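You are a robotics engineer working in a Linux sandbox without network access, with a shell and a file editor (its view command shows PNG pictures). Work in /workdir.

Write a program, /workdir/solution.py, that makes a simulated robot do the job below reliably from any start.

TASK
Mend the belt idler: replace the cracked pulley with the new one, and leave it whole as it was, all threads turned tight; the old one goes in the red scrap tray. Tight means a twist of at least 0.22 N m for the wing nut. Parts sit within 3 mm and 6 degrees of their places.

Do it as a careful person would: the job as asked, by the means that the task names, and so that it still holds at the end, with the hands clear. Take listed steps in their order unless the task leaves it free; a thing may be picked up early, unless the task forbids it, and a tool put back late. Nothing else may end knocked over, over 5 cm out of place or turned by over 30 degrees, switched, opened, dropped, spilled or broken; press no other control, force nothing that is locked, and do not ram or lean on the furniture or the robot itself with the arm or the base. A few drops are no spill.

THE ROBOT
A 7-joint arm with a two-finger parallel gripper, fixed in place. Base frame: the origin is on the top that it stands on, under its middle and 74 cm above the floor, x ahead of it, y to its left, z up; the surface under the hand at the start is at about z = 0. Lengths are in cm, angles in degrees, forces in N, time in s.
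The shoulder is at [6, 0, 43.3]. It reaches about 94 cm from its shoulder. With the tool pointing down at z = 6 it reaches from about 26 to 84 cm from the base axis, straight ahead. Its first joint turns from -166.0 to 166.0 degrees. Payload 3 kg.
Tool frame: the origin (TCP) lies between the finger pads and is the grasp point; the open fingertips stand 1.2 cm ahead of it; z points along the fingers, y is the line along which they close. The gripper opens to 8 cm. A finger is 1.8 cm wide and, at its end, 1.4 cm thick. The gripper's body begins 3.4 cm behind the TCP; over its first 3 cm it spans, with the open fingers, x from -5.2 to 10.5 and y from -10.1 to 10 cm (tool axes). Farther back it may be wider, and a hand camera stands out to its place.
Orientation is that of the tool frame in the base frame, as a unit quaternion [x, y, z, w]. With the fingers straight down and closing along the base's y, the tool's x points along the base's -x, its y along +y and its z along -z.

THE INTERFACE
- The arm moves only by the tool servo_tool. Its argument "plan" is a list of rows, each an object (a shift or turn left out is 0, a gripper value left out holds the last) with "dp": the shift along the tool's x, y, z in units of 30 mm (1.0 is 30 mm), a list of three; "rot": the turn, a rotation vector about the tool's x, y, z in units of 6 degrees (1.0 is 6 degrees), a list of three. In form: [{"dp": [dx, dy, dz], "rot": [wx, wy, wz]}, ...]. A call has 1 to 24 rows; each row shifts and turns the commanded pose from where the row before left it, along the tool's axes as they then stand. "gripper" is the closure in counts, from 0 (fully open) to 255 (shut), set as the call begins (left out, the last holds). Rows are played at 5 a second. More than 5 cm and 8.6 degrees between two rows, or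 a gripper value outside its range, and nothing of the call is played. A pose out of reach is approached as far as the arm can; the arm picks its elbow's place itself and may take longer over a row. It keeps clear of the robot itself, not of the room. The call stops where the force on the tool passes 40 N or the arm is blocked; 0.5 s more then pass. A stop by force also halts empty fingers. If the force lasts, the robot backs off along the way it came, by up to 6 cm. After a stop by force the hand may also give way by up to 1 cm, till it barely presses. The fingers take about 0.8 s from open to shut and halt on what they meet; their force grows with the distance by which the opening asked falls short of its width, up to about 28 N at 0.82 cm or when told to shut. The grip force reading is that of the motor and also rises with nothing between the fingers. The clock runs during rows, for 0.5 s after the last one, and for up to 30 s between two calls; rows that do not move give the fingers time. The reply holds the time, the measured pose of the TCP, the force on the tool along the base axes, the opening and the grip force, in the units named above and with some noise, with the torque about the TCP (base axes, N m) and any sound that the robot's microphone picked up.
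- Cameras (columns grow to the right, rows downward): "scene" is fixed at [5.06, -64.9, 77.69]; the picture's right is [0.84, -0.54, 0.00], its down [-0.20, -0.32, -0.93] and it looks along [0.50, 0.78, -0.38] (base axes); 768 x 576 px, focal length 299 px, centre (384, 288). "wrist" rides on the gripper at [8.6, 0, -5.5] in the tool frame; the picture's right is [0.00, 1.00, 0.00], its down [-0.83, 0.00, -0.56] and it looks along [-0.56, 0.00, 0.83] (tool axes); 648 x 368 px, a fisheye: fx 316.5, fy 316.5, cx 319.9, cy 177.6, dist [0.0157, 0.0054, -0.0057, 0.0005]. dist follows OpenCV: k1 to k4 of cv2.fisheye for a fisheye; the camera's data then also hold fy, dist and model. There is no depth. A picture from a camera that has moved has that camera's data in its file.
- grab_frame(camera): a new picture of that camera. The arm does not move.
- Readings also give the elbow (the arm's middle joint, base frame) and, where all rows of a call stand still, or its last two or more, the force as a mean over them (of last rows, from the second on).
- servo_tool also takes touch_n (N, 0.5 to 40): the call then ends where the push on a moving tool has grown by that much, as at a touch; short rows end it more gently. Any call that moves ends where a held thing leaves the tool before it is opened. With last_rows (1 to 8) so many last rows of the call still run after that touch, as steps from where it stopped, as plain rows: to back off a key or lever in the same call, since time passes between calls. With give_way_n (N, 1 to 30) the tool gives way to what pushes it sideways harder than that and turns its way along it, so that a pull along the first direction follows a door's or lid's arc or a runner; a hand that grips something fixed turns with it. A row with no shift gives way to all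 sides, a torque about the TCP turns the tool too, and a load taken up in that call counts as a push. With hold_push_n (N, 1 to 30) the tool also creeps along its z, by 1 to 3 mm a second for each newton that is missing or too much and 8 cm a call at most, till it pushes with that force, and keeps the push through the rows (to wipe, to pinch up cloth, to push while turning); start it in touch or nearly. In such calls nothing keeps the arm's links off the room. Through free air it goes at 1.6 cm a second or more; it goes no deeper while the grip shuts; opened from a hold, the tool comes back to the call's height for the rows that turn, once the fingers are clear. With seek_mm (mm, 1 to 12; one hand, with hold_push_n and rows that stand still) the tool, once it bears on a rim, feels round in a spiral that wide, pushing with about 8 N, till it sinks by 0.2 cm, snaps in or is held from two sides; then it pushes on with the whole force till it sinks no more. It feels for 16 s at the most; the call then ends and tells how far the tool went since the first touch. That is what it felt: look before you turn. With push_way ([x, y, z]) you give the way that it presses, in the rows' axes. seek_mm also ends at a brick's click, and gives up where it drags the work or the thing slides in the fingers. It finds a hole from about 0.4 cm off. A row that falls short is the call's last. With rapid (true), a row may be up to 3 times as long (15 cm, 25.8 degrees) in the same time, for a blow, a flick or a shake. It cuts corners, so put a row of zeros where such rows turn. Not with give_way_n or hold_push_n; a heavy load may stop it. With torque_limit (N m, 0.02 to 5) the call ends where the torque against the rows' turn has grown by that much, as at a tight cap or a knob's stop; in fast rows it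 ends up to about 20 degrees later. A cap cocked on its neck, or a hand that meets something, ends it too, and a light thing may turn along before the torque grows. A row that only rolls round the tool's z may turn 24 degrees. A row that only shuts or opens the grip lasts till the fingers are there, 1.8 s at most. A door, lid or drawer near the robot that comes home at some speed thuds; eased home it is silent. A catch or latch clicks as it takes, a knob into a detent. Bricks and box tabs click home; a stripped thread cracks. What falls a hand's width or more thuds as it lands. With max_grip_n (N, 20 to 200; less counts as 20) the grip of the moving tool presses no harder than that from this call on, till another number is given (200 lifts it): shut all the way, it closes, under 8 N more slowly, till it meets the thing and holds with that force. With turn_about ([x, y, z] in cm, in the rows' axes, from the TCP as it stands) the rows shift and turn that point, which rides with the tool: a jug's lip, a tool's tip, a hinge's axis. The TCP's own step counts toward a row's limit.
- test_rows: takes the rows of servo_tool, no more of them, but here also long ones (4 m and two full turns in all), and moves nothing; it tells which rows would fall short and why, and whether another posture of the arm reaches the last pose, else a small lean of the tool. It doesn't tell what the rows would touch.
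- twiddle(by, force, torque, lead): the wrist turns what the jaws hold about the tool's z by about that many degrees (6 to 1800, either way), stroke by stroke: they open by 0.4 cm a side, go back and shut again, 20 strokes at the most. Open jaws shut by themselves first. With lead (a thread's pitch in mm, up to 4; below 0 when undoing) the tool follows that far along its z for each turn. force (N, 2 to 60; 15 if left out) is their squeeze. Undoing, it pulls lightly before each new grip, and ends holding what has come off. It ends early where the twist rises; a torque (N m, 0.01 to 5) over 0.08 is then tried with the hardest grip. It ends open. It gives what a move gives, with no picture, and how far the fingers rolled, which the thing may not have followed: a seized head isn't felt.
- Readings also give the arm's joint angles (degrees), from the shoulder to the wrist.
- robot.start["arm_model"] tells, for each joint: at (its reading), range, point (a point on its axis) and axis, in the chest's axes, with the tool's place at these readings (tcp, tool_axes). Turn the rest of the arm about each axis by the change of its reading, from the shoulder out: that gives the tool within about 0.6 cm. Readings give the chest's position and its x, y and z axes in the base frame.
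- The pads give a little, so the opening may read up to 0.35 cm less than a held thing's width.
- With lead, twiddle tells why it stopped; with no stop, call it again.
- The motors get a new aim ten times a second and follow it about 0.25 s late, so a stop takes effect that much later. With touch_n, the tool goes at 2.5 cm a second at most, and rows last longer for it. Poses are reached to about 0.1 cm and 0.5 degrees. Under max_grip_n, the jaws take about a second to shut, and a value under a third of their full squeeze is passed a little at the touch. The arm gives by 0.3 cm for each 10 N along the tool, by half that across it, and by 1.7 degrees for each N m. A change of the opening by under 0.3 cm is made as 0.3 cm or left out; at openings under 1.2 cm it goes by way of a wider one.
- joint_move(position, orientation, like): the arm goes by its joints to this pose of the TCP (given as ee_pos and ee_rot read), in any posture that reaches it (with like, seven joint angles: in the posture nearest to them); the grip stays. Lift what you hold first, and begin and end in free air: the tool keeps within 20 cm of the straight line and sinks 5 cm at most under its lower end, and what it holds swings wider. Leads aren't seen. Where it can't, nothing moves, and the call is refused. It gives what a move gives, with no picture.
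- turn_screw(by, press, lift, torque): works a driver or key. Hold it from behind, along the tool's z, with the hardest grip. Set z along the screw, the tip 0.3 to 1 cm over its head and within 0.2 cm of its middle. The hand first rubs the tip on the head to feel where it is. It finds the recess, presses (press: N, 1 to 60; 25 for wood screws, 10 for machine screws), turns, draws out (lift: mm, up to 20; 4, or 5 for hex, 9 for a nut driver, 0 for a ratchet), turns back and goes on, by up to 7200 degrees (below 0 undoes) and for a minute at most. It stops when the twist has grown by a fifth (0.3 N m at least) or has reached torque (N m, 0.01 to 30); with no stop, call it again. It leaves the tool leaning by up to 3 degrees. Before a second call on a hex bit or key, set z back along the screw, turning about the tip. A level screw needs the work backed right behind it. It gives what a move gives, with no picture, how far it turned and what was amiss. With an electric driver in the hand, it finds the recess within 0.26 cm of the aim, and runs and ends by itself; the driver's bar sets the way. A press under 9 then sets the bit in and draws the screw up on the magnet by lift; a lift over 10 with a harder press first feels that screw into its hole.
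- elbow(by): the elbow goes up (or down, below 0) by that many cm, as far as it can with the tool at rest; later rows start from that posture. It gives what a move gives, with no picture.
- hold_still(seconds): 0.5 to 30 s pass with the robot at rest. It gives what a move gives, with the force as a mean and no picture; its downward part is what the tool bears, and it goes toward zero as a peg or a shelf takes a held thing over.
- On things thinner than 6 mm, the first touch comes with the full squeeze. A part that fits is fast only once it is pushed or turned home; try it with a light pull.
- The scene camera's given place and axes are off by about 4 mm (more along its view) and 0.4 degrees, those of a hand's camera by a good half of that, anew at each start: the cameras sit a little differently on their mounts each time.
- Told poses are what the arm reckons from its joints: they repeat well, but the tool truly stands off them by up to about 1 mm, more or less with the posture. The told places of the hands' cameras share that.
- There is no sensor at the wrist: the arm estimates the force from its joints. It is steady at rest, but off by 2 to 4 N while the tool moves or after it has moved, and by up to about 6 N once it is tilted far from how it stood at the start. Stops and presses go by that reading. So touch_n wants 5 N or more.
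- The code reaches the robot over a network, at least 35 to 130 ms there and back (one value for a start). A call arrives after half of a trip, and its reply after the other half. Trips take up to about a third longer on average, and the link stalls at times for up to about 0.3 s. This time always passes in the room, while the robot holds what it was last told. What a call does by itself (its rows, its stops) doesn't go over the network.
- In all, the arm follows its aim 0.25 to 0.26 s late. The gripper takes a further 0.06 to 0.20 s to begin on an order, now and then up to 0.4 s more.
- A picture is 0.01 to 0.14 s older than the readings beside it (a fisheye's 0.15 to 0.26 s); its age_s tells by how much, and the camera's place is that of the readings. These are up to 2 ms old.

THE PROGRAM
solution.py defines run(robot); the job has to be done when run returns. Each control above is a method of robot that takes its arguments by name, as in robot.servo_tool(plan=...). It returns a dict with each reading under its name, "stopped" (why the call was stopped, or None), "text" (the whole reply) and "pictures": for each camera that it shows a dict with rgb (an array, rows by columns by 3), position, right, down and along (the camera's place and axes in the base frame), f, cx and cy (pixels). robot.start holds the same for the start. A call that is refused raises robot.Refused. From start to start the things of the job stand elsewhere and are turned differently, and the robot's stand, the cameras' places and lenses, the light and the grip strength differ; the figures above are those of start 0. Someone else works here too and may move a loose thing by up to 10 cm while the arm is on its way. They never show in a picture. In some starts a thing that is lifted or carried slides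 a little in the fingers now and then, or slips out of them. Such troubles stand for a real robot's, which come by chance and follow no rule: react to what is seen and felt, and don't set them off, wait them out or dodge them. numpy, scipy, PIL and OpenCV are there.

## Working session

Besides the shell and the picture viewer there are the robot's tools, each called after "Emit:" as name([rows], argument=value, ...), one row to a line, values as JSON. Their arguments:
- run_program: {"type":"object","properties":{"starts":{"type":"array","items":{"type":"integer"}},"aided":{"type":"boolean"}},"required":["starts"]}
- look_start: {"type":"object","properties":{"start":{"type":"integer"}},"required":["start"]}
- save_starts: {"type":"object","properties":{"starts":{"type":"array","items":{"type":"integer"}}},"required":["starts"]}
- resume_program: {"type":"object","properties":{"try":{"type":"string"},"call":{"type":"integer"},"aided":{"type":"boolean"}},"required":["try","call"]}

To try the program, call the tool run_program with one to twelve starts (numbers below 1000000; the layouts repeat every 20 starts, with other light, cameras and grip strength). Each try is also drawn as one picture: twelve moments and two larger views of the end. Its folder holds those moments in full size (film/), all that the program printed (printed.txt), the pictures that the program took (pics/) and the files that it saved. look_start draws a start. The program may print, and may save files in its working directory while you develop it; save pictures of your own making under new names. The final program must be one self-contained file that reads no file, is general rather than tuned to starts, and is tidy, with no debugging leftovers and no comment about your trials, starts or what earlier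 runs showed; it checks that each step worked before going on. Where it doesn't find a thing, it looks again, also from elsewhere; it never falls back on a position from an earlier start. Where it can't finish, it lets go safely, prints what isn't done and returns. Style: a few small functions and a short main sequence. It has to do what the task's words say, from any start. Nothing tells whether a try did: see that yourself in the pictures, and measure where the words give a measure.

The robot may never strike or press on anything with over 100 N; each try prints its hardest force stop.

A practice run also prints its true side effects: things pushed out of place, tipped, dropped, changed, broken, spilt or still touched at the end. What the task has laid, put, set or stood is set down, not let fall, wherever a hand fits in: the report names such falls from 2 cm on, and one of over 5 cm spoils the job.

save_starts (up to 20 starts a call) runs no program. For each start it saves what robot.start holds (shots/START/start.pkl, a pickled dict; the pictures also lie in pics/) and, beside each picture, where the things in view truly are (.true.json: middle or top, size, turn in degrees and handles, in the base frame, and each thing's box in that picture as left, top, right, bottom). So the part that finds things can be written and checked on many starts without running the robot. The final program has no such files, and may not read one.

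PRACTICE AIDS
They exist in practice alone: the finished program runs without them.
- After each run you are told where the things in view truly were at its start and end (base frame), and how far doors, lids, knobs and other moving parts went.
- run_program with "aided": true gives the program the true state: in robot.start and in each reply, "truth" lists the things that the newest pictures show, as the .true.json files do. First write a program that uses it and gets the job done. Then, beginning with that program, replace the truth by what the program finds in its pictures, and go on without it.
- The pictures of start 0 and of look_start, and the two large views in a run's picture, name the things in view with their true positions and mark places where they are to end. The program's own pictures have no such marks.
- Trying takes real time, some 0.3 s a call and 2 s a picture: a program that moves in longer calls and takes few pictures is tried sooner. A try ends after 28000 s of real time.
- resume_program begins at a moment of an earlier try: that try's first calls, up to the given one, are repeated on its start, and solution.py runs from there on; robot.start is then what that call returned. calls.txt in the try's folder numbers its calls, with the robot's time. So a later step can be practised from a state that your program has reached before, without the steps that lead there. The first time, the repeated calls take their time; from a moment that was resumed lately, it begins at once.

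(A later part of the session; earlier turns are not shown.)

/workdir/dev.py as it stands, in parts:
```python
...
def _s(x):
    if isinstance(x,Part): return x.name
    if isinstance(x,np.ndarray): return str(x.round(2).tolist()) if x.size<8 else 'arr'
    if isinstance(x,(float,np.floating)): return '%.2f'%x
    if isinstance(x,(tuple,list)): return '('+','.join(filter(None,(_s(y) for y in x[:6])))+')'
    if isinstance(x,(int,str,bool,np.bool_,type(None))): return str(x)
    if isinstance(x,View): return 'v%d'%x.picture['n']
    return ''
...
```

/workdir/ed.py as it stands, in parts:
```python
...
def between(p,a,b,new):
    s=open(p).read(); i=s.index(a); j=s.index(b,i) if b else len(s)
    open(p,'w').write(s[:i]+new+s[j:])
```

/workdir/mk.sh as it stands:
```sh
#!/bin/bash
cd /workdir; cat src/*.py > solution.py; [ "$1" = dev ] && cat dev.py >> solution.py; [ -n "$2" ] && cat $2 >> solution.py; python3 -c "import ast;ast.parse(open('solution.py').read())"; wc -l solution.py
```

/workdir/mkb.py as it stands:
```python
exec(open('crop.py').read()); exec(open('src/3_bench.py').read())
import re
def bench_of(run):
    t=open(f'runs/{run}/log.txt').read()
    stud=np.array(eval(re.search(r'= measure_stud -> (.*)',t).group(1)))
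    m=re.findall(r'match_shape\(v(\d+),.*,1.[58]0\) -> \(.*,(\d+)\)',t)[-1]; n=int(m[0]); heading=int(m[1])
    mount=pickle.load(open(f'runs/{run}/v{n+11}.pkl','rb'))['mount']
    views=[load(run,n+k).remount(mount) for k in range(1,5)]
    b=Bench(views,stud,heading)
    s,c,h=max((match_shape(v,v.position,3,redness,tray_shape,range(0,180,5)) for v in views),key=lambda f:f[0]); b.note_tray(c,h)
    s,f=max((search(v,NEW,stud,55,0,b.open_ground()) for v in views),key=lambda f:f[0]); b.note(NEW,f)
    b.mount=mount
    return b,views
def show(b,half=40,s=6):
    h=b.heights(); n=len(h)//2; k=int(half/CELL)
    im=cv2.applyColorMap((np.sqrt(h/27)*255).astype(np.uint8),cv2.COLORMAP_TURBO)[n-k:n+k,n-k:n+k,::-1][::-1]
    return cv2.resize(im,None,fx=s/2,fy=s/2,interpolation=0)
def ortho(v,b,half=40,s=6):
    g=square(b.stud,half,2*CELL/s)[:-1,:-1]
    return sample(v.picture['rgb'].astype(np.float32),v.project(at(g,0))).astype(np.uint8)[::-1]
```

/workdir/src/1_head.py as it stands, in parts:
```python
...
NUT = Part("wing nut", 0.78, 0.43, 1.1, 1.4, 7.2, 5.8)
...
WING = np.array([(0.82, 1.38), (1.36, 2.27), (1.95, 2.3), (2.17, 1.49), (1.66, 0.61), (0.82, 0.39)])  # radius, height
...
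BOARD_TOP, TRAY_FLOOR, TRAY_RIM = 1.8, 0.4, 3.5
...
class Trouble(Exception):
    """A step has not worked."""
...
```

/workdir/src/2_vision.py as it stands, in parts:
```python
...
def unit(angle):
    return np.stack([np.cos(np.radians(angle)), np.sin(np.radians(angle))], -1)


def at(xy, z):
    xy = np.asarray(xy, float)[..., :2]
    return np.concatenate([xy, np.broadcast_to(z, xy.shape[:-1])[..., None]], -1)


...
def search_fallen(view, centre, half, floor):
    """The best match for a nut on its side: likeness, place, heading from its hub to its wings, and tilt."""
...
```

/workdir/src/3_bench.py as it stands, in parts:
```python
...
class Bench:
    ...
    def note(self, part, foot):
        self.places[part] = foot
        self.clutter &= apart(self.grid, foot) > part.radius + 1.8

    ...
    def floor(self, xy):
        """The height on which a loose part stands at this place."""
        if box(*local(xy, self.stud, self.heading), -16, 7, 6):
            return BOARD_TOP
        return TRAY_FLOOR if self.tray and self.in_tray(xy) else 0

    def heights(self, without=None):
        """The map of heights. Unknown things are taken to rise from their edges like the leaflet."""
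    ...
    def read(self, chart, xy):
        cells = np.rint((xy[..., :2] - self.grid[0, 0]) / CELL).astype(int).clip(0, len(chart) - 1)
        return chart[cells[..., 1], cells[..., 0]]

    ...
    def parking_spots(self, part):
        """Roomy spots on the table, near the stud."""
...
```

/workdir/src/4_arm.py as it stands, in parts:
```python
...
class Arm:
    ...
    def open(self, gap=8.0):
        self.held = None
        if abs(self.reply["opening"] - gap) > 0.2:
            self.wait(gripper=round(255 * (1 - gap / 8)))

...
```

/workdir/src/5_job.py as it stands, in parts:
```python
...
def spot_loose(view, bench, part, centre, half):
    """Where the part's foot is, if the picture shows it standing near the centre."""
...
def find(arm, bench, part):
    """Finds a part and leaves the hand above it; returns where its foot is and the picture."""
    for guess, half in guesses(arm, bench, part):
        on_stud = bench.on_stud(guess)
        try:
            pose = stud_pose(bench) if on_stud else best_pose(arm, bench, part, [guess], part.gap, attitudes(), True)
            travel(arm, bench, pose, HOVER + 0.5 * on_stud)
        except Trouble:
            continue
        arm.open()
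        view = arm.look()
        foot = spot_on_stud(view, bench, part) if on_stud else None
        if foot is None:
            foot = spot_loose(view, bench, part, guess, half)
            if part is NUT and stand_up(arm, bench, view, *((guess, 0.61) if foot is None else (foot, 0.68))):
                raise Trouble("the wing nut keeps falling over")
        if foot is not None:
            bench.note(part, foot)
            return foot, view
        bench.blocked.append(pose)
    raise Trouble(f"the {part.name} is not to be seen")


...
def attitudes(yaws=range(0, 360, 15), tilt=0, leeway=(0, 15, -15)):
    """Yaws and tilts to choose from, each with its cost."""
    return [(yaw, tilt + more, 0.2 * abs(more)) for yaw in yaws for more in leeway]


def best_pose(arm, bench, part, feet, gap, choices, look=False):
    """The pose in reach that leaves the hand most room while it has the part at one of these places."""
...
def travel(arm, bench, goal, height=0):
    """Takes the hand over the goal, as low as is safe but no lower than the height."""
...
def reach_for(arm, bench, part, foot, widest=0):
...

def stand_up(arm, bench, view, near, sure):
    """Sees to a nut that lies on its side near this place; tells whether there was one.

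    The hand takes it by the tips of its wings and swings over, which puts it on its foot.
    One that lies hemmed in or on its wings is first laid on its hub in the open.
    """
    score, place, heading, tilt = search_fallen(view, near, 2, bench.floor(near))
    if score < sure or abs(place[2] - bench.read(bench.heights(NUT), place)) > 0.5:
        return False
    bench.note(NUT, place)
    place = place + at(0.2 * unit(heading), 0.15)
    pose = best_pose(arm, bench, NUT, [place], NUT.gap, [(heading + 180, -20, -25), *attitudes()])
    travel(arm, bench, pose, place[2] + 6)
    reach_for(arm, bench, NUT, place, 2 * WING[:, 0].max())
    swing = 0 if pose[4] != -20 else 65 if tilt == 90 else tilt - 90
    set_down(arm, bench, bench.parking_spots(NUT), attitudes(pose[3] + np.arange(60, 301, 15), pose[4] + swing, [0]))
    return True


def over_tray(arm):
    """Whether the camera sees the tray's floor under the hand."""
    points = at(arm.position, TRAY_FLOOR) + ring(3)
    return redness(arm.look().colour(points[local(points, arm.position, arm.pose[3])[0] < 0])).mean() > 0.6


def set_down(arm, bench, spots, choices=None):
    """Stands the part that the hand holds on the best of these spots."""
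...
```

```bash
cd /workdir && ls runs | tail -30; grep -v 'search(' runs/032_start69/log.txt | cut -c1-260 | head -70; cat resume.py | cut -c1-300 | head -40; cat mkres.py
```

```text
021_start41
021_start48
022_start44
022_start49
022_start55
022_start56
022_start59
022_start60
022_start62
022_start80
023_start43
023_start45
023_start46
023_start47
023_start50
023_start51
023_start52
023_start53
023_start69
023_start79
024_start47
025_start79
026_start46
027_start51
028_start52
029_start69
030_start79
031_start46
032_start69
033_start52
> find(wing nut) #0
 = best_pose(wing nut,([22.0, 40.42, 0.0]),5.80,((0,0,0.00),(0,15,3.00),(0,-15,3.00),(15,0,0.00),(15,15,3.00),(15,-15,3.00))) -> [22.0, 40.42, 1.4, -30.0, -15.0]
 . elbow {'by': 20} t 198.3 [21.94, 40.45, 12.57] F [-1.1, -0.5, 0.3] T 0.13 op 7.97 j3 -34.0  ['out of reach, approached as far as the arm can: row 1']
 > stand_up(v1,[22.0, 40.42, 0.0],0.61) #8
  = search_fallen(v1,[22.0, 40.42, 0.0],2,0) -> (0.77,[24.27, 42.12, 0.0],104.98,90)
  = best_pose(wing nut,([24.22, 42.31, 0.15]),5.80,((284.98,-20,-25),(0,0,0.00),(0,15,3.00),(0,-15,3.00),(15,0,0.00),(15,15,3.00))) -> [24.22, 42.31, 1.55, -30.0, -15.0]
  . servo {'gripper': 255} t 216.9 [24.2, 42.28, 1.56] F [1.3, -0.9, 2.7] T 0.03 op 3.38 j3 -21.2  []
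  > set_down(arr,((30.00,-15.00,0.00),(45.00,-15.00,0.00),(60.00,-15.00,0.00),(75.00,-15.00,0.00),(90.00,-15.00,0.00),(105.00,-15.00,0.00))) #21
   = best_pose(wing nut,arr,4.68,((30.00,-15.00,0.00),(45.00,-15.00,0.00),(60.00,-15.00,0.00),(75.00,-15.00,0.00),(90.00,-15.00,0.00),(105.00,-15.00,0.00))) -> [19.94, 43.12, 1.4, 270.0, -15.0]
   . servo {} t 226.1 [20.91, 43.0, 7.89] F [-1.0, -0.3, 0.8] T 0.08 op 0.0 j3 51.8  ['stopped in row 7: the held thing left the tool; the commande']
   !! set_down Slip the wing nut slipped out of the fingers
  !! stand_up Slip the wing nut slipped out of the fingers
 !! find Slip the wing nut slipped out of the fingers
> find(wing nut) #25
 = best_pose(wing nut,([20.91, 43.0, 0.0]),5.80,((0,0,0.00),(0,15,3.00),(0,-15,3.00),(15,0,0.00),(15,15,3.00),(15,-15,3.00))) -> [20.91, 43.0, 1.4, -30.0, 0.0]
 > stand_up(v2,[20.91, 43.0, 0.0],0.61) #33
  = search_fallen(v2,[20.91, 43.0, 0.0],2,0) -> (0.40,[18.08, 38.5, 0.0],106.41,90)
 = stand_up -> False
 . joint {} t 248.2 [15.78, 44.8, 33.36] F [0.4, -1.2, 1.0] T 0.0 op 7.99 j3 40.8 [44.1, -4.6, 40.8, 138.3, -26.3, 54.6, -58.8] []
 = search_fallen(v3,[20.91, 43.0, 0.0],13,0) -> (0.88,[19.98, 37.86, 0.0],35.66,117)
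 = best_pose(wing nut,([19.98, 37.86, 0.0]),5.80,((0,0,0.00),(0,15,3.00),(0,-15,3.00),(15,0,0.00),(15,15,3.00),(15,-15,3.00))) -> [19.98, 37.86, 1.4, -30.0, 0.0]
 . joint {} t 254.7 [19.97, 37.81, 32.96] F [-0.5, 0.3, 0.9] T 0.1 op 7.99 j3 22.3 [48.1, -17.2, 22.3, 152.6, 9.6, 43.9, 92.4] []
 > stand_up(v4,[19.98, 37.86, 0.0],0.61) #46
  = search_fallen(v4,[19.98, 37.86, 0.0],2,0) -> (0.64,[19.85, 37.83, 0.0],37.28,117)
  = best_pose(wing nut,([20.01, 37.95, 0.15]),5.80,((217.28,-20,-25),(0,0,0.00),(0,15,3.00),(0,-15,3.00),(15,0,0.00),(15,15,3.00))) -> [20.01, 37.95, 1.55, -30.0, 0.0]
  . servo {'gripper': 255} t 282.8 [20.03, 37.94, 1.58] F [-0.8, 1.6, -0.4] T 0.02 op 1.35 j3 0.3  []
  > set_down(arr,((30.00,0.00,0.00),(45.00,0.00,0.00),(60.00,0.00,0.00),(75.00,0.00,0.00),(90.00,0.00,0.00),(105.00,0.00,0.00))) #60
   = best_pose(wing nut,arr,2.65,((30.00,0.00,0.00),(45.00,0.00,0.00),(60.00,0.00,0.00),(75.00,0.00,0.00),(90.00,0.00,0.00),(105.00,0.00,0.00))) -> [21.94, 44.62, 1.4, 270.0, 0.0]
   . servo {'touch_n': 7} t 301.1 [22.08, 44.7, 1.57] F [-0.3, -1.7, 2.1] T 0.07 op 1.35 j3 31.7  ['stopped in row 3: the force on the tool changed by as much a']
 = stand_up -> True
 !! find Trouble the wing nut keeps falling over
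> find(wing nut) #68
 = best_pose(wing nut,([21.94, 44.62, 0.0]),5.80,((0,0,0.00),(0,15,3.00),(0,-15,3.00),(15,0,0.00),(15,15,3.00),(15,-15,3.00))) -> [21.94, 44.62, 1.4, 270.0, 0.0]
 . elbow {'by': 20} t 306.5 [21.96, 44.61, 12.46] F [0.1, 1.3, -0.2] T -0.03 op 2.67 j3 20.1  ['out of reach, approached as far as the arm can: row 1']
 > stand_up(v5,[21.94, 44.62, 0.0],0.61) #76
  = search_fallen(v5,[21.94, 44.62, 0.0],2,0) -> (0.94,[21.97, 45.09, 0.0],350.06,90)
  = best_pose(wing nut,([22.17, 45.05, 0.15]),5.80,((530.06,-20,-25),(0,0,0.00),(0,15,3.00),(0,-15,3.00),(15,0,0.00),(15,15,3.00))) -> [22.17, 45.05, 1.55, 270.0, 0.0]
  . servo {'gripper': 255} t 334.4 [22.18, 45.06, 1.57] F [0.1, 1.5, 0.5] T 0.03 op 1.32 j3 7.2  []
  > set_down(arr,((330.00,0.00,0.00),(345.00,0.00,0.00),(360.00,0.00,0.00),(375.00,0.00,0.00),(390.00,0.00,0.00),(405.00,0.00,0.00))) #93
   = best_pose(wing nut,arr,2.62,((330.00,0.00,0.00),(345.00,0.00,0.00),(360.00,0.00,0.00),(375.00,0.00,0.00),(390.00,0.00,0.00),(405.00,0.00,0.00))) -> [22.44, 45.12, 1.4, 165.0, 0.0]
   . servo {'touch_n': 7} t 347.0 [22.39, 45.1, 1.56] F [1.3, 1.2, 0.6] T 0.11 op 1.3 j3 0.2  ['stopped in row 3: the force on the tool changed by as much a']
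 = stand_up -> True
 !! find Trouble the wing nut keeps falling over
> find(wing nut) #100
 = best_pose(wing nut,([22.44, 45.12, 0.0]),5.80,((0,0,0.00),(0,15,3.00),(0,-15,3.00),(15,0,0.00),(15,15,3.00),(15,-15,3.00))) -> [22.44, 45.12, 1.4, 165.0, 0.0]
 > stand_up(v6,[22.44, 45.12, 0.0],0.61) #107
  = search_fallen(v6,[22.44, 45.12, 0.0],2,0) -> (0.92,[22.46, 44.69, 0.0],254.57,90)
  = best_pose(wing nut,([22.41, 44.5, 0.15]),5.80,((434.57,-20,-25),(0,0,0.00),(0,15,3.00),(0,-15,3.00),(15,0,0.00),(15,15,3.00))) -> [22.41, 44.5, 1.55, 165.0, 0.0]
  . servo {'gripper': 255} t 375.4 [22.4, 44.48, 1.57] F [1.7, 0.7, 1.2] T -0.02 op 1.4 j3 -0.2  []
  > set_down(arr,((225.00,0.00,0.00),(240.00,0.00,0.00),(255.00,0.00,0.00),(270.00,0.00,0.00),(285.00,0.00,0.00),(300.00,0.00,0.00))) #120
   = best_pose(wing nut,arr,2.70,((225.00,0.00,0.00),(240.00,0.00,0.00),(255.00,0.00,0.00),(270.00,0.00,0.00),(285.00,0.00,0.00),(300.00,0.00,0.00))) -> [21.94, 44.62, 1.4, 270.0, 0.0]
   . servo {'touch_n': 7} t 387.0 [21.96, 44.68, 1.56] F [-0.5, -0.6, 1.9] T -0.01 op 1.38 j3 7.4  ['stopped in row 24: the force on the tool changed by as much ']
 = stand_up -> True
 !! find Trouble the wing nut keeps falling over
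> find(wing nut) #126
 = best_pose(wing nut,([21.94, 44.62, 0.0]),5.80,((0,0,0.00),(0,15,3.00),(0,-15,3.00),(15,0,0.00),(15,15,3.00),(15,-15,3.00))) -> [21.94, 44.62, 1.4, 270.0, 0.0]
 > stand_up(v7,[21.94, 44.62, 0.0],0.61) #133
  = search_fallen(v7,[21.94, 44.62, 0.0],2,0) -> (0.94,[22.34, 44.68, 0.0],-0.33,90)
  = best_pose(wing nut,([22.54, 44.68, 0.15]),5.80,((179.67,-20,-25),(0,0,0.00),(0,15,3.00),(0,-15,3.00),(15,0,0.00),(15,15,3.00))) -> [22.54, 44.68, 1.55, 165.0, 0.0]
  . servo {'gripper': 255} t 416.9 [22.48, 44.7, 1.5] F [-0.3, -0.1, -0.5] T 0.06 op 4.02 j3 1.7  []
  > set_down(arr,((225.00,0.00,0.00),(240.00,0.00,0.00),(255.00,0.00,0.00),(270.00,0.00,0.00),(285.00,0.00,0.00),(300.00,0.00,0.00))) #150
   = best_pose(wing nut,arr,5.32,((225.00,0.00,0.00),(240.00,0.00,0.00),(255.00,0.00,0.00),(270.00,0.00,0.00),(285.00,0.00,0.00),(300.00,0.00,0.00))) -> [21.94, 44.62, 1.4, 270.0, 0.0]
   . servo {'touch_n': 7} t 429.4 [21.83, 44.62, 1.47] F [-0.9, 0.1, 1.0] T 0.03 op 2.0 j3 10.7  ['stopped in row 3: the force on the tool changed by as much a']
 = stand_up -> True
 !! find Trouble the wing nut keeps falling over
> find(wing nut) #157
 = best_pose(wing nut,([21.94, 44.62, 0.0]),5.80,((0,0,0.00),(0,15,3.00),(0,-15,3.00),(15,0,0.00),(15,15,3.00),(15,-15,3.00))) -> [21.94, 44.62, 1.4, 270.0, 0.0]
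 > stand_up(v8,[21.94, 44.62, 0.0],0.61) #164
  = search_fallen(v8,[21.94, 44.62, 0.0],2,0) -> (0.47,[21.82, 42.05, 0.0],209.17,90)
 = stand_up -> False

import zlib,base64
_D=_pk.loads(zlib.decompress(base64.b64decode("eNrs3Xuorfl91/G1mzQ5zRDbxFiqBgm2xUGo1oz1AsbZTVp3deqN4g1S65jueBpjGiZntIrxAjL5/mSggmcL7T9eWq21WFqoqCBG6x8VnIqCUkT7hyCCGP1D8YLGyzknM5Nzzr6t3/P8fs/zu7wegn2Z7DlnrfestfZnPWvttf/UWy8Oh5PDw+Pb7z/76jNf//7nvuNT91586d6v/FX3X3j27PSbPvroeOX+px/8r2/91L2Xv/P+g687O/3Gf
def survey(arm):
    r,p,d=min(_D,key=lambda x:apart(x[1],arm.position)); b=Bench.__new__(Bench)
    for k,v in d.items(): setattr(b,k,np.array(v) if k in('stud','unseen','clutter','fixtures','mount') else v)
    b.tray=(np.array(d['tray'][0]),d['tray'][1]); b.grid=square(b.stud,75,CELL); arm.mount=b.mount
    b.places={q:np.array(d['places'][q.name]) for q in (NUT,COLLAR,OLD,NEW)}
    if r.endswith("43"): b.places.pop(OLD); b.note(NEW,at(b.stud,3.4))
    b.note(NUT,at(arm.position,b.floor(arm.position))); return b
STEPS=STEPS[:1]
# build resume.py: benches of earlier tries, keyed by hand position
exec(open('mkb.py').read())
import zlib,base64,sys
D=[]
for r,p in [('023_start46',(40,40.8)),('023_start47',(55,3.3)),('023_start51',(39.6,33.9)),('023_start52',(58.2,8.2)),('023_start69',(22,40.4)),('023_start79',(18.6,43.5)),('023_start43',(26.9,45.9))]:
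    b,_=bench_of(r); d=dict(b.__dict__); d.pop('grid'); d['fixtures']=d['fixtures'].astype(np.float16); d['places']={k.name:v.tolist() for k,v in b.places.items()}
    d={k:(v.tolist() if isinstance(v,np.ndarray) else (v[0].tolist(),v[1]) if k=='tray' else v) for k,v in d.items()}
    D.append((r,p,d))
blob=base64.b64encode(zlib.compress(pickle.dumps(D),9)).decode()
open('resume.py','w').write('''
import zlib,base64
_D=_pk.loads(zlib.decompress(base64.b64decode("%s")))
def survey(arm):
    r,p,d=min(_D,key=lambda x:apart(x[1],arm.position)); b=Bench.__new__(Bench)
    for k,v in d.items(): setattr(b,k,np.array(v) if k in('stud','unseen','clutter','fixtures','mount') else v)
    b.tray=(np.array(d['tray'][0]),d['tray'][1]); b.grid=square(b.stud,75,CELL); arm.mount=b.mount
    b.places={q:np.array(d['places'][q.name]) for q in (NUT,COLLAR,OLD,NEW)}
    if r.endswith("43"): b.places.pop(OLD); b.note(NEW,at(b.stud,3.4))
    b.note(NUT,at(arm.position,b.floor(arm.position))); return b
STEPS=STEPS[:1]
'''%blob)
```

```bash
cd /workdir && cat ed.py && python3 - <<'E'
from ed import *
import re
p='src/5_job.py'; s=open(p).read()
a=s.index('def stand_up('); b=s.index('def over_tray(')
s=s[:a]+'''def stand_up(arm, bench, view, near):
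    """Sees to a nut that lies on its side near this place; tells whether there was one.

    The hand takes it by the tips of its wings and swings over, which puts it on its foot.
    One that lies hemmed in or on its wings is first laid on its hub in the open.
    """
    score, place, heading, tilt = search_fallen(view, near, 2, bench.floor(near))
    least = 0.68 if place[2] == BOARD_TOP else 0.61
    if score < least or abs(place[2] - bench.read(bench.heights(NUT), place)) > 0.5:
        return False
    bench.note(NUT, place)
    place = place + at(0.2 * unit(heading), 0.15)
    try:
        pose = best_pose(arm, bench, NUT, [place], NUT.gap, [(heading + 180, -20, -60), (heading, 40, -50), *attitudes()])
        travel(arm, bench, pose, place[2] + 6)
        reach_for(arm, bench, NUT, place, 2 * WING[:, 0].max())
    except Trouble:
        return False
    swing = {-20: 1, 40: -1}.get(pose[4], 0) * (65 if tilt == 90 else tilt - 90)
    set_down(arm, bench, bench.parking_spots(NUT), attitudes(tilt=max(pose[4] + swing, -20), leeway=[0]))
    return True


'''+s[b:]
s=s.replace('''            foot = spot_loose(view, bench, part, guess, half)
            if part is NUT and stand_up(arm, bench, view, *((guess, 0.61) if foot is None else (foot, 0.68))):
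                raise Trouble("the wing nut keeps falling over")
''','''            foot = spot_loose(view, bench, part, guess, half)
        if part is NUT and not on_stud and stand_up(arm, bench, view, guess if foot is None else foot):
            raise Trouble("the wing nut keeps falling over")
''')
open(p,'w').write(s)
s=open('dev.py').read()
s=s.replace("if isinstance(x,(tuple,list)): return '('+','.join(filter(None,(_s(y) for y in x[:6])))+')'","if isinstance(x,(tuple,list)): return '('+','.join(filter(None,(_s(y) for y in x[:6 if len(x)<9 else 1])))+')'")
open('dev.py','w').write(s)
E
bash mk.sh dev resume.py
```

```text
def sub(p,*pairs):
    s=open(p).read()
    for a,b in pairs:
        assert s.count(a)==1,(p,a,s.count(a))
        s=s.replace(a,b)
    open(p,'w').write(s)
def between(p,a,b,new):
    s=open(p).read(); i=s.index(a); j=s.index(b,i) if b else len(s)
    open(p,'w').write(s[:i]+new+s[j:])
1092 solution.py
```

Emit:
resume_program(try="023_start69", call=127, aided=true)

```text
start 69: the program ran to its end; ended at 437 s after 154 calls; force stops 0; side effects: none; picture: runs/034_start69/film.png
truly, at the start (base frame, cm): new pulley middle [51.2, 62.1, 1.3], turned -63.0 degrees; spacer collar middle [27.9, 33.6, 6.6], turned -135.0 degrees; wing nut middle [27.9, 33.6, 8.4], turned -135.0 degrees; cracked pulley middle [27.9, 33.6, 4.7], turned -135.0 degrees; red scrap tray top [7.0, 27.9, 0.4], turned -109.0 degrees; leaflet middle [49.0, 12.1, 13.3], turned -132.0 degrees
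truly, at the end (base frame, cm): new pulley middle [51.2, 62.1, 1.3], turned -63.0 degrees; spacer collar middle [27.9, 33.6, 6.6], turned -135.0 degrees; wing nut middle [19.9, 43.3, 1.2], turned 34.0 degrees; cracked pulley middle [27.9, 33.6, 4.7], turned -135.0 degrees; red scrap tray top [7.0, 27.9, 0.4], turned -109.0 degrees; scrap tray middle [7.0, 27.9, 1.8], turned -109.0 degrees; ribbon reel middle [19.1, 70.0, 0.9], turned -144.0 degrees; leaflet middle [49.0, 12.1, 13.3], turned -132.0 degrees
```

Emit:
resume_program(try="023_start46", call=138, aided=true)

```text
start 46: the program ran to its end; ended at 322 s after 79 calls; force stops 0; side effects: none; picture: runs/035_start46/film.png
truly, at the start (base frame, cm): new pulley middle [37.0, 21.7, 1.3], turned 167.0 degrees; spacer collar middle [35.7, 44.2, 6.6], turned 45.0 degrees; wing nut middle [35.7, 44.2, 8.4], turned 45.0 degrees; cracked pulley middle [35.7, 44.2, 4.7], turned 45.0 degrees; red scrap tray top [56.0, 50.7, 0.4], turned 29.0 degrees; ribbon reel middle [44.5, 7.8, 0.9], turned 36.0 degrees
truly, at the end (base frame, cm): new pulley middle [37.0, 21.7, 1.3], turned 167.0 degrees; spacer collar middle [35.8, 44.2, 6.6], turned 34.0 degrees; wing nut middle [44.7, 35.1, 1.2], turned -154.0 degrees; cracked pulley middle [35.7, 44.2, 4.7], turned 45.0 degrees; red scrap tray top [56.0, 50.7, 0.4], turned 29.0 degrees; scrap tray middle [56.0, 50.7, 1.8], turned 29.0 degrees; leaflet middle [11.2, 49.1, 13.3], turned 53.0 degrees
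```

Emit:
resume_program(try="023_start79", call=121, aided=true)

```text
start 79: the program ran to its end; ended at 421 s after 146 calls; force stops 0; side effects: id nut is still touched; picture: runs/036_start79/film.png
truly, at the start (base frame, cm): new pulley middle [27.1, 66.1, 1.3], turned 53.0 degrees; spacer collar middle [26.0, 43.5, 6.6], turned -90.0 degrees; wing nut middle [26.0, 43.5, 8.4], turned -90.0 degrees; cracked pulley middle [26.0, 43.5, 4.7], turned -90.0 degrees; red scrap tray top [26.8, 23.4, 0.4], turned -78.0 degrees; leaflet middle [57.0, 35.5, 13.3], turned -101.0 degrees; scrap tray middle [26.8, 23.4, 1.8], turned -78.0 degrees
truly, at the end (base frame, cm): new pulley middle [27.1, 66.1, 1.3], turned 53.0 degrees; spacer collar middle [26.0, 43.5, 6.6], turned -90.0 degrees; wing nut middle [4.2, 40.4, 4.6], turned 125.0 degrees; cracked pulley middle [26.0, 43.5, 4.7], turned -90.0 degrees; red scrap tray top [26.8, 23.4, 0.4], turned -78.0 degrees; ribbon reel middle [-6.0, 63.0, 0.9], turned -99.0 degrees; scrap tray middle [26.8, 23.4, 1.8], turned -78.0 degrees
Stopped: the hand did not get there (out of reach). Not done: take off the wing nut.
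```

```bash
cd /workdir && for r in 034_start69 035_start46 036_start79; do echo == $r; grep -v 'search(\|elbow\|joint' runs/$r/log.txt | cut -c1-200 | head -48; done
```

```text
== 034_start69
> find(wing nut) #0
 = best_pose(wing nut,([22.0, 40.42, 0.0]),5.80,((0,0,0.00))) -> [22.0, 40.42, 1.4, -30.0, -15.0]
 > stand_up(v1,[22.0, 40.42, 0.0]) #8
  = search_fallen(v1,[22.0, 40.42, 0.0],2,0) -> (0.85,[24.23, 42.15, 0.0],103.80,90)
  = best_pose(wing nut,([24.18, 42.35, 0.15]),5.80,((283.80,-20,-60))) -> [24.18, 42.35, 1.55, 103.8, 40.0]
  . servo {'touch_n': 7} t 215.3 [24.11, 42.42, 2.76] F [0.1, -1.7, 1.3] T -0.04 op 5.75 j3 10.6  ['stopped in row 16: the force on the tool changed by as much ']
  . servo {'touch_n': 7} t 216.5 [24.16, 42.46, 2.74] F [-1.7, -1.1, 3.9] T 0.1 op 5.75 j3 10.6  ['stopped in row 3: the force on the tool changed by as much a']
 = stand_up -> False
 = search_fallen(v2,[22.0, 40.42, 0.0],13,0) -> (0.58,[27.9, 32.69, 0.0],271.46,117)
 = best_pose(wing nut,([51.82, 62.83, 0.0]),5.80,((0,0,0.00))) -> [50.78, 61.41, 1.4, 165.0, 0.0]
 = wings(v3,[51.01, 62.28, 0.0]) -> (-0.01,78)
 > stand_up(v3,[51.82, 62.83, 0.0]) #32
  = search_fallen(v3,[51.82, 62.83, 0.0],2,0) -> (0.47,[51.34, 61.19, 0.0],46.77,117)
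 = stand_up -> False
 = search_fallen(v4,[22.0, 40.42, 0.0],13,0) -> (0.56,[27.59, 38.91, 0.0],318.50,117)
 = best_pose(wing nut,([32.88, 41.55, 0.0]),5.80,((0,0,0.00))) -> [32.88, 41.55, 1.4, 225.0, 0.0]
 > stand_up(v5,[32.88, 41.55, 0.0]) #45
  = search_fallen(v5,[32.88, 41.55, 0.0],2,1.80) -> (0.42,[33.86, 42.47, 1.8],142.18,117)
 = stand_up -> False
 = search_fallen(v6,[22.0, 40.42, 0.0],13,0) -> (0.61,[24.29, 42.08, 0.0],102.52,90)
 = best_pose(wing nut,([24.29, 42.08, 0.0]),5.80,((0,0,0.00))) -> [24.29, 42.08, 1.4, -30.0, -15.0]
 > stand_up(v7,[24.29, 42.08, 0.0]) #58
  = search_fallen(v7,[24.29, 42.08, 0.0],2,0) -> (0.74,[24.26, 42.12, 0.0],104.40,90)
  = best_pose(wing nut,([24.22, 42.31, 0.15]),5.80,((284.40,-20,-60))) -> [24.22, 42.31, 1.55, -30.0, -15.0]
  . servo {'gripper': 255} t 306.3 [24.23, 42.31, 1.57] F [0.3, -1.2, 1.2] T 0.07 op 3.38 j3 -20.9  []
  > set_down(arr,((0,-15.00,0.00))) #70
   = best_pose(wing nut,arr,4.68,((0,-15.00,0.00))) -> [19.94, 43.12, 1.4, -30.0, -15.0]
   . servo {'touch_n': 7} t 315.7 [20.01, 42.99, 1.59] F [-2.1, -1.9, 1.9] T 0.06 op 3.35 j3 -22.5  ['stopped in row 24: the force on the tool changed by as much ']
 = stand_up -> True
 !! find Trouble the wing nut keeps falling over
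> find(wing nut) #76
 = best_pose(wing nut,([19.94, 43.12, 0.0]),5.80,((0,0,0.00))) -> [19.94, 43.12, 1.4, -30.0, 0.0]
 > stand_up(v8,[19.94, 43.12, 0.0]) #83
  = search_fallen(v8,[19.94, 43.12, 0.0],2,0) -> (0.64,[19.77, 42.64, 0.0],95.69,90)
  = best_pose(wing nut,([19.75, 42.84, 0.15]),5.80,((275.69,-20,-60))) -> [19.75, 42.84, 1.55, 95.69, 40.0]
  . servo {'gripper': 255} t 343.6 [19.76, 42.88, 1.56] F [-0.6, 1.0, 0.2] T -0.07 op 4.05 j3 -0.5  []
  > set_down(arr,((0,-20,0.00))) #96
   = best_pose(wing nut,arr,5.35,((0,-20,0.00))) -> [21.94, 44.62, 1.4, -15.0, -20.0]
   . servo {'touch_n': 7} t 355.3 [21.94, 44.7, 1.48] F [0.0, -0.1, 1.3] T 0.05 op 1.67 j3 -29.0  ['stopped in row 24: the held thing left the tool; the command']
   !! set_down Slip the wing nut slipped out of the fingers
  !! stand_up Slip the wing nut slipped out of the fingers
 !! find Slip the wing nut slipped out of the fingers
> find(wing nut) #101
 = best_pose(wing nut,([21.94, 44.7, 0.0]),5.80,((0,0,0.00))) -> [21.94, 44.7, 1.4, -30.0, 0.0]
 . servo {'gripper': 0} t 361.2 [21.96, 44.71, 12.5] F [0.1, -0.6, -0.4] T -0.01 op 7.99 j3 -29.0  ['heard: thud']
 > stand_up(v9,[21.94, 44.7, 0.0]) #108
  = search_fallen(v9,[21.94, 44.7, 0.0],2,0) -> (0.43,[26.15, 41.29, 0.0],291.08,117)
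 = stand_up -> False
== 035_start46
> find(wing nut) #0
 = best_pose(wing nut,([39.99, 40.77, 1.8]),5.80,((0,0,0.00))) -> [39.99, 40.77, 3.2, 150.0, -15.0]
 > stand_up(v1,[39.99, 40.77, 1.8]) #6
  = search_fallen(v1,[39.99, 40.77, 1.8],2,1.80) -> (0.65,[36.88, 42.69, 1.8],147.86,117)
 = stand_up -> False
 = spot_on_stud(v2,wing nut) -> None
 = search_fallen(v3,[39.99, 40.77, 1.8],13,0) -> (0.88,[38.92, 35.49, 0.0],244.22,90)
 = best_pose(wing nut,([38.92, 35.49, 0.0]),5.80,((0,0,0.00))) -> [38.92, 35.49, 1.4, 135.0, -15.0]
 > stand_up(v4,[38.92, 35.49, 0.0]) #25
  = search_fallen(v4,[38.92, 35.49, 0.0],2,0) -> (0.96,[38.75, 35.45, 0.0],244.41,90)
  = best_pose(wing nut,([38.67, 35.27, 0.15]),5.80,((424.41,-20,-60))) -> [38.67, 35.27, 1.55, 120.0, 0.0]
  . servo {'gripper': 255} t 258.8 [38.69, 35.19, 1.58] F [-0.5, 0.7, 1.3] T 0.02 op 1.46 j3 -5.4  []
  > set_down(arr,((0,0.00,0.00))) #37
   = best_pose(wing nut,arr,2.76,((0,0.00,0.00))) -> [44.7, 35.25, 1.4, 120.0, 0.0]
   . servo {'touch_n': 7} t 268.5 [44.72, 35.15, 1.56] F [-1.0, -1.2, -0.9] T -0.03 op 1.46 j3 -8.3  ['stopped in row 24: the force on the tool changed by as much ']
 = stand_up -> True
 !! find Trouble the wing nut keeps falling over
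> find(wing nut) #43
 = best_pose(wing nut,([44.7, 35.25, 0.0]),5.80,((0,0,0.00))) -> [44.7, 35.25, 1.4, 120.0, 0.0]
 = wings(v5,[36.56, 21.25, 0.0]) -> (-0.02,129)
 > stand_up(v5,[44.7, 35.25, 0.0]) #50
  = search_fallen(v5,[44.7, 35.25, 0.0],2,0) -> (0.93,[44.3, 35.04, 0.0],222.93,90)
  = best_pose(wing nut,([44.15, 34.9, 0.15]),5.80,((402.93,-20,-60))) -> [44.15, 34.9, 1.55, 42.93, -20.0]
  . servo {'gripper': 255} t 295.7 [44.17, 34.9, 1.56] F [-0.8, -0.2, -0.6] T -0.32 op 4.12 j3 -12.5  []
  > set_down(arr,((0,45.00,0.00))) #65
   = best_pose(wing nut,arr,5.42,((0,45.00,0.00))) -> [44.7, 35.25, 1.4, -45.0, 45.0]
   . servo {'touch_n': 7} t 307.8 [44.71, 35.23, 1.79] F [-0.2, -2.0, 0.2] T -0.31 op 4.12 j3 -25.0  ['stopped in row 24: the force on the tool changed by as much ']
 = stand_up -> True
 !! find Trouble the wing nut keeps falling over
> find(wing nut) #71
 = best_pose(wing nut,([44.7, 35.25, 0.0]),5.80,((0,0,0.00))) -> [44.7, 35.25, 1.4, 105.0, 0.0]
 = wings(v6,[44.75, 35.15, 0.0]) -> (0.28,27)
 > stand_up(v6,[44.75, 35.15, 0.0]) #78
  = search_fallen(v6,[44.75, 35.15, 0.0],2,0) -> (0.42,[44.77, 34.89, 0.0],114.54,117)
 = stand_up -> False
= find -> ([44.75, 35.15, 0.0],v6)
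END 321.8 [ 0.05  0.04  0.47 -0.08 -0.05 -0.03]
== 036_start79
> find(wing nut) #0
 = best_pose(wing nut,([18.59, 43.49, 0.0]),5.80,((0,0,0.00))) -> [18.59, 43.49, 1.4, 0.0, -15.0]
 > stand_up(v1,[18.59, 43.49, 0.0]) #7
  = search_fallen(v1,[18.59, 43.49, 0.0],2,0) -> (0.49,[19.81, 46.06, 0.0],0.80,117)
 = stand_up -> False
 = search_fallen(v2,[18.59, 43.49, 0.0],13,0) -> (0.79,[12.24, 43.92, 0.0],122.12,117)
 = best_pose(wing nut,([12.24, 43.92, 0.0]),5.80,((0,0,0.00))) -> [12.24, 43.92, 1.4, 225.0, 0.0]
 > stand_up(v3,[12.24, 43.92, 0.0]) #21
  = search_fallen(v3,[12.24, 43.92, 0.0],2,0) -> (0.94,[12.14, 43.91, 0.0],122.99,117)
  = best_pose(wing nut,([12.03, 44.07, 0.15]),5.80,((302.99,-20,-60))) -> [12.03, 44.07, 1.55, 122.99, 40.0]
  . servo {'gripper': 255} t 237.6 [12.04, 44.11, 1.57] F [1.6, 2.7, 0.1] T -0.09 op 4.24 j3 -23.7  []
  > set_down(arr,((0,13.00,0.00))) #34
   = best_pose(wing nut,arr,5.54,((0,13.00,0.00))) -> [13.52, 45.51, 1.4, 0.0, 13.0]
   . servo {'touch_n': 7} t 250.8 [13.53, 45.42, 1.69] F [-0.6, -2.0, -0.5] T 0.16 op 4.24 j3 -19.3  ['stopped in row 24: the force on the tool changed by as much ']
 = stand_up -> True
 !! find Trouble the wing nut keeps falling over
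> find(wing nut) #41
 = best_pose(wing nut,([13.52, 45.51, 0.0]),5.80,((0,0,0.00))) -> [13.52, 45.51, 1.4, 0.0, 0.0]
 > stand_up(v4,[13.52, 45.51, 0.0]) #48
  = search_fallen(v4,[13.52, 45.51, 0.0],2,0) -> (0.88,[13.6, 45.7, 0.0],1.80,90)
  = best_pose(wing nut,([13.8, 45.7, 0.15]),5.80,((181.80,-20,-60))) -> [13.8, 45.7, 1.55, 1.8, 40.0]
  . servo {'gripper': 255} t 273.6 [13.8, 45.72, 1.64] F [-2.4, -4.6, 3.7] T -0.2 op 1.6 j3 -18.4  []
  > set_down(arr,((0,-20,0.00))) #57
   = best_pose(wing nut,arr,2.90,((0,-20,0.00))) -> [13.52, 45.51, 1.4, 0.0, -20.0]
   . servo {'touch_n': 7} t 284.8 [13.48, 45.48, 2.6] F [0.2, 1.5, 2.3] T 0.04 op 1.6 j3 -27.1  ['stopped in row 21: the force on the tool changed by as much ']
   . servo {'touch_n': 7} t 286.0 [13.47, 45.48, 2.59] F [-0.5, 0.3, 3.6] T 0.09 op 1.6 j3 -27.1  ['stopped in row 3: the force on the tool changed by as much a']
   . servo {'touch_n': 7} t 287.1 [13.46, 45.47, 2.59] F [-0.4, 1.6, 1.5] T 0.08 op 1.6 j3 -27.1  ['stopped in row 2: the force on the tool changed by as much a']
   !! set_down Trouble something is in the way of the wing nut
  !! stand_up Trouble something is in the way of the wing nut
 !! find Trouble something is in the way of the wing nut
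> set_down(arr) #64
 = best_pose(wing nut,arr,2.90,((0,-20.00,0.00))) -> [13.02, 36.51, 1.4, 0.0, -20.0]
 . servo {'touch_n': 7} t 297.9 [13.09, 36.56, 2.59] F [-0.5, 0.8, 2.2] T 0.18 op 1.6 j3 -27.8  ['stopped in row 20: the force on the tool changed by as much ']
 . servo {'touch_n': 7} t 299.0 [13.09, 36.55, 2.59] F [-0.3, 0.4, 3.1] T 0.16 op 1.6 j3 -27.8  ['stopped in row 2: the force on the tool changed by as much a']
 . servo {'touch_n': 7} t 300.1 [13.09, 36.55, 2.59] F [0.3, 0.8, 4.1] T 0.14 op 1.6 j3 -27.8  ['stopped in row 3: the force on the tool changed by as much a']
 !! set_down Trouble something is in the way of the wing nut
> set_down(arr) #81
 = best_pose(wing nut,arr,2.90,((0,-20.00,0.00))) -> [14.52, 54.01, 1.4, -15.0, -20.0]
 . servo {} t 302.3 [13.03, 36.51, 6.25] F [-0.6, 1.2, 1.4] T -0.07 op 1.6 j3 -35.6  ['out of reach, approached as far as the arm can: row 5 (row 5']
 !! set_down Trouble the hand did not get there (out of reach)
> set_down(arr) #83
 = best_pose(wing nut,arr,2.90,((0,-20.00,0.00))) -> [14.52, 54.01, 1.4, -15.0, -20.0]
 . servo {'touch_n': 7} t 311.4 [14.56, 54.03, 2.6] F [-2.1, -0.6, 1.6] T 0.19 op 1.6 j3 -27.1  ['stopped in row 20: the force on the tool changed by as much ']
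 . servo {'touch_n': 7} t 312.6 [14.53, 54.07, 2.58] F [-1.8, 0.3, 0.8] T 0.18 op 1.6 j3 -28.9  ['stopped in row 3: the force on the tool changed by as much a']
 . servo {'touch_n': 7} t 313.7 [14.53, 54.07, 2.58] F [-1.5, 0.1, 0.9] T 0.24 op 1.6 j3 -28.9  ['stopped in row 3: the force on the tool changed by as much a']
 !! set_down Trouble something is in the way of the wing nut
> set_down(arr) #90
 = best_pose(wing nut,arr,2.90,((0,-20.00,0.00))) -> [38.02, 50.01, 1.4, 240.0, -20.0]
```

```bash
cd /workdir && python3 - <<'E'
from ed import *
between('src/5_job.py','def stand_up(','def over_tray(','''def stand_up(arm, bench, view, near):
    """Sees to a nut that lies on its side near this place; tells whether there was one.

    The hand leans back, takes it by the tips of its wings and swings over, which puts it on its foot.
    Where there is no room for that, the nut is first laid down in the open, turned the right way.
    """
    score, place, heading, tilt = search_fallen(view, near, 2, bench.floor(near))
    least = 0.68 if place[2] == BOARD_TOP else 0.61
    if score < least or abs(place[2] - bench.read(bench.heights(NUT), place)) > 0.5:
        return False
    bench.note(NUT, place)
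    place, spots = place + at(0.2 * unit(heading), 0.15), bench.parking_spots(NUT)
    choices = [(heading + 180, -20, -60), *attitudes(heading + np.arange(0, 360, 90))]
    try:
        pose = best_pose(arm, bench, NUT, [place], NUT.gap, choices)
        travel(arm, bench, pose, place[2] + 6)
        reach_for(arm, bench, NUT, place, 2 * WING[:, 0].max())
    except Trouble:
        return False
    if pose[4] == -20:
        set_down(arm, bench, spots, attitudes(tilt=45 if tilt == 90 else tilt - 110, leeway=[0]))
    else:
        roomy = best_pose(arm, bench, NUT, spots, NUT.gap, attitudes(tilt=-20, leeway=[0]))
        set_down(arm, bench, [at(roomy, 0)], attitudes([pose[3] + roomy[3] - heading - 180], pose[4], [0]))
    return True


''')
E
bash mk.sh dev resume.py
```

```text
1096 solution.py
```

Emit:
resume_program(try="023_start69", call=127, aided=true)

```text
start 69: the program ran to its end; ended at 3601 s after 1912 calls; force stops 2, the hardest at 44 N; side effects: none; picture: runs/037_start69/film.png
truly, at the start (base frame, cm): new pulley middle [51.2, 62.1, 1.3], turned -63.0 degrees; spacer collar middle [27.9, 33.6, 6.6], turned -135.0 degrees; wing nut middle [27.9, 33.6, 8.4], turned -135.0 degrees; cracked pulley middle [27.9, 33.6, 4.7], turned -135.0 degrees; red scrap tray top [7.0, 27.9, 0.4], turned -109.0 degrees; leaflet middle [49.0, 12.1, 13.3], turned -132.0 degrees
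truly, at the end (base frame, cm): new pulley middle [51.2, 62.1, 1.3], turned -63.0 degrees; spacer collar middle [28.0, 33.6, 6.6], turned -136.0 degrees; wing nut middle [24.2, 42.2, 0.9], turned 14.0 degrees; cracked pulley middle [27.9, 33.6, 4.7], turned -135.0 degrees; red scrap tray top [7.0, 27.9, 0.4], turned -109.0 degrees
Stopped: the wing nut is not to be seen. Not done: take off the wing nut.
```

Emit:
resume_program(try="023_start79", call=121, aided=true)

```text
start 79: the program ran to its end; ended at 345 s after 103 calls; force stops 0; side effects: none; picture: runs/038_start79/film.png
truly, at the start (base frame, cm): new pulley middle [27.1, 66.1, 1.3], turned 53.0 degrees; spacer collar middle [26.0, 43.5, 6.6], turned -90.0 degrees; wing nut middle [26.0, 43.5, 8.4], turned -90.0 degrees; cracked pulley middle [26.0, 43.5, 4.7], turned -90.0 degrees; red scrap tray top [26.8, 23.4, 0.4], turned -78.0 degrees; leaflet middle [57.0, 35.5, 13.3], turned -101.0 degrees; scrap tray middle [26.8, 23.4, 1.8], turned -78.0 degrees
truly, at the end (base frame, cm): new pulley middle [27.1, 66.1, 1.3], turned 53.0 degrees; spacer collar middle [26.0, 43.5, 6.6], turned -90.0 degrees; wing nut middle [13.3, 45.5, 1.2], turned 79.0 degrees; cracked pulley middle [26.0, 43.5, 4.7], turned -90.0 degrees; red scrap tray top [26.8, 23.4, 0.4], turned -78.0 degrees; scrap tray middle [26.8, 23.4, 1.8], turned -78.0 degrees; ribbon reel middle [-6.0, 63.0, 0.9], turned -99.0 degrees
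```

Emit:
resume_program(try="023_start52", call=129, aided=true)

```text
start 52: the program ran to its end; ended at 4262 s after 2257 calls; force stops 0; side effects: none; picture: runs/039_start52/film.png
truly, at the start (base frame, cm): new pulley middle [49.1, -2.3, 1.3], turned -1.0 degrees; spacer collar middle [56.5, 16.0, 6.6], turned 0.0 degrees; wing nut middle [56.5, 16.0, 8.4], turned 0.0 degrees; cracked pulley middle [56.5, 16.0, 4.7], turned 0.0 degrees; red scrap tray top [84.6, 7.3, 0.4], turned -22.0 degrees; leaflet middle [48.5, 36.6, 13.3], turned -1.0 degrees; oil can middle [2.0, 57.0, 7.9], turned 12.0 degrees
truly, at the end (base frame, cm): new pulley middle [49.1, -2.3, 1.3], turned -1.0 degrees; spacer collar middle [56.4, 16.0, 6.6], turned 1.0 degrees; wing nut middle [54.8, 7.1, 0.9], turned -37.0 degrees; cracked pulley middle [56.5, 16.0, 4.7], turned 0.0 degrees; red scrap tray top [84.6, 7.3, 0.4], turned -22.0 degrees; leaflet middle [48.5, 36.8, 13.3], turned 0.0 degrees; oil can middle [2.0, 57.0, 7.9], turned 12.0 degrees
Stopped: the wing nut is not to be seen. Not done: take off the wing nut.
```

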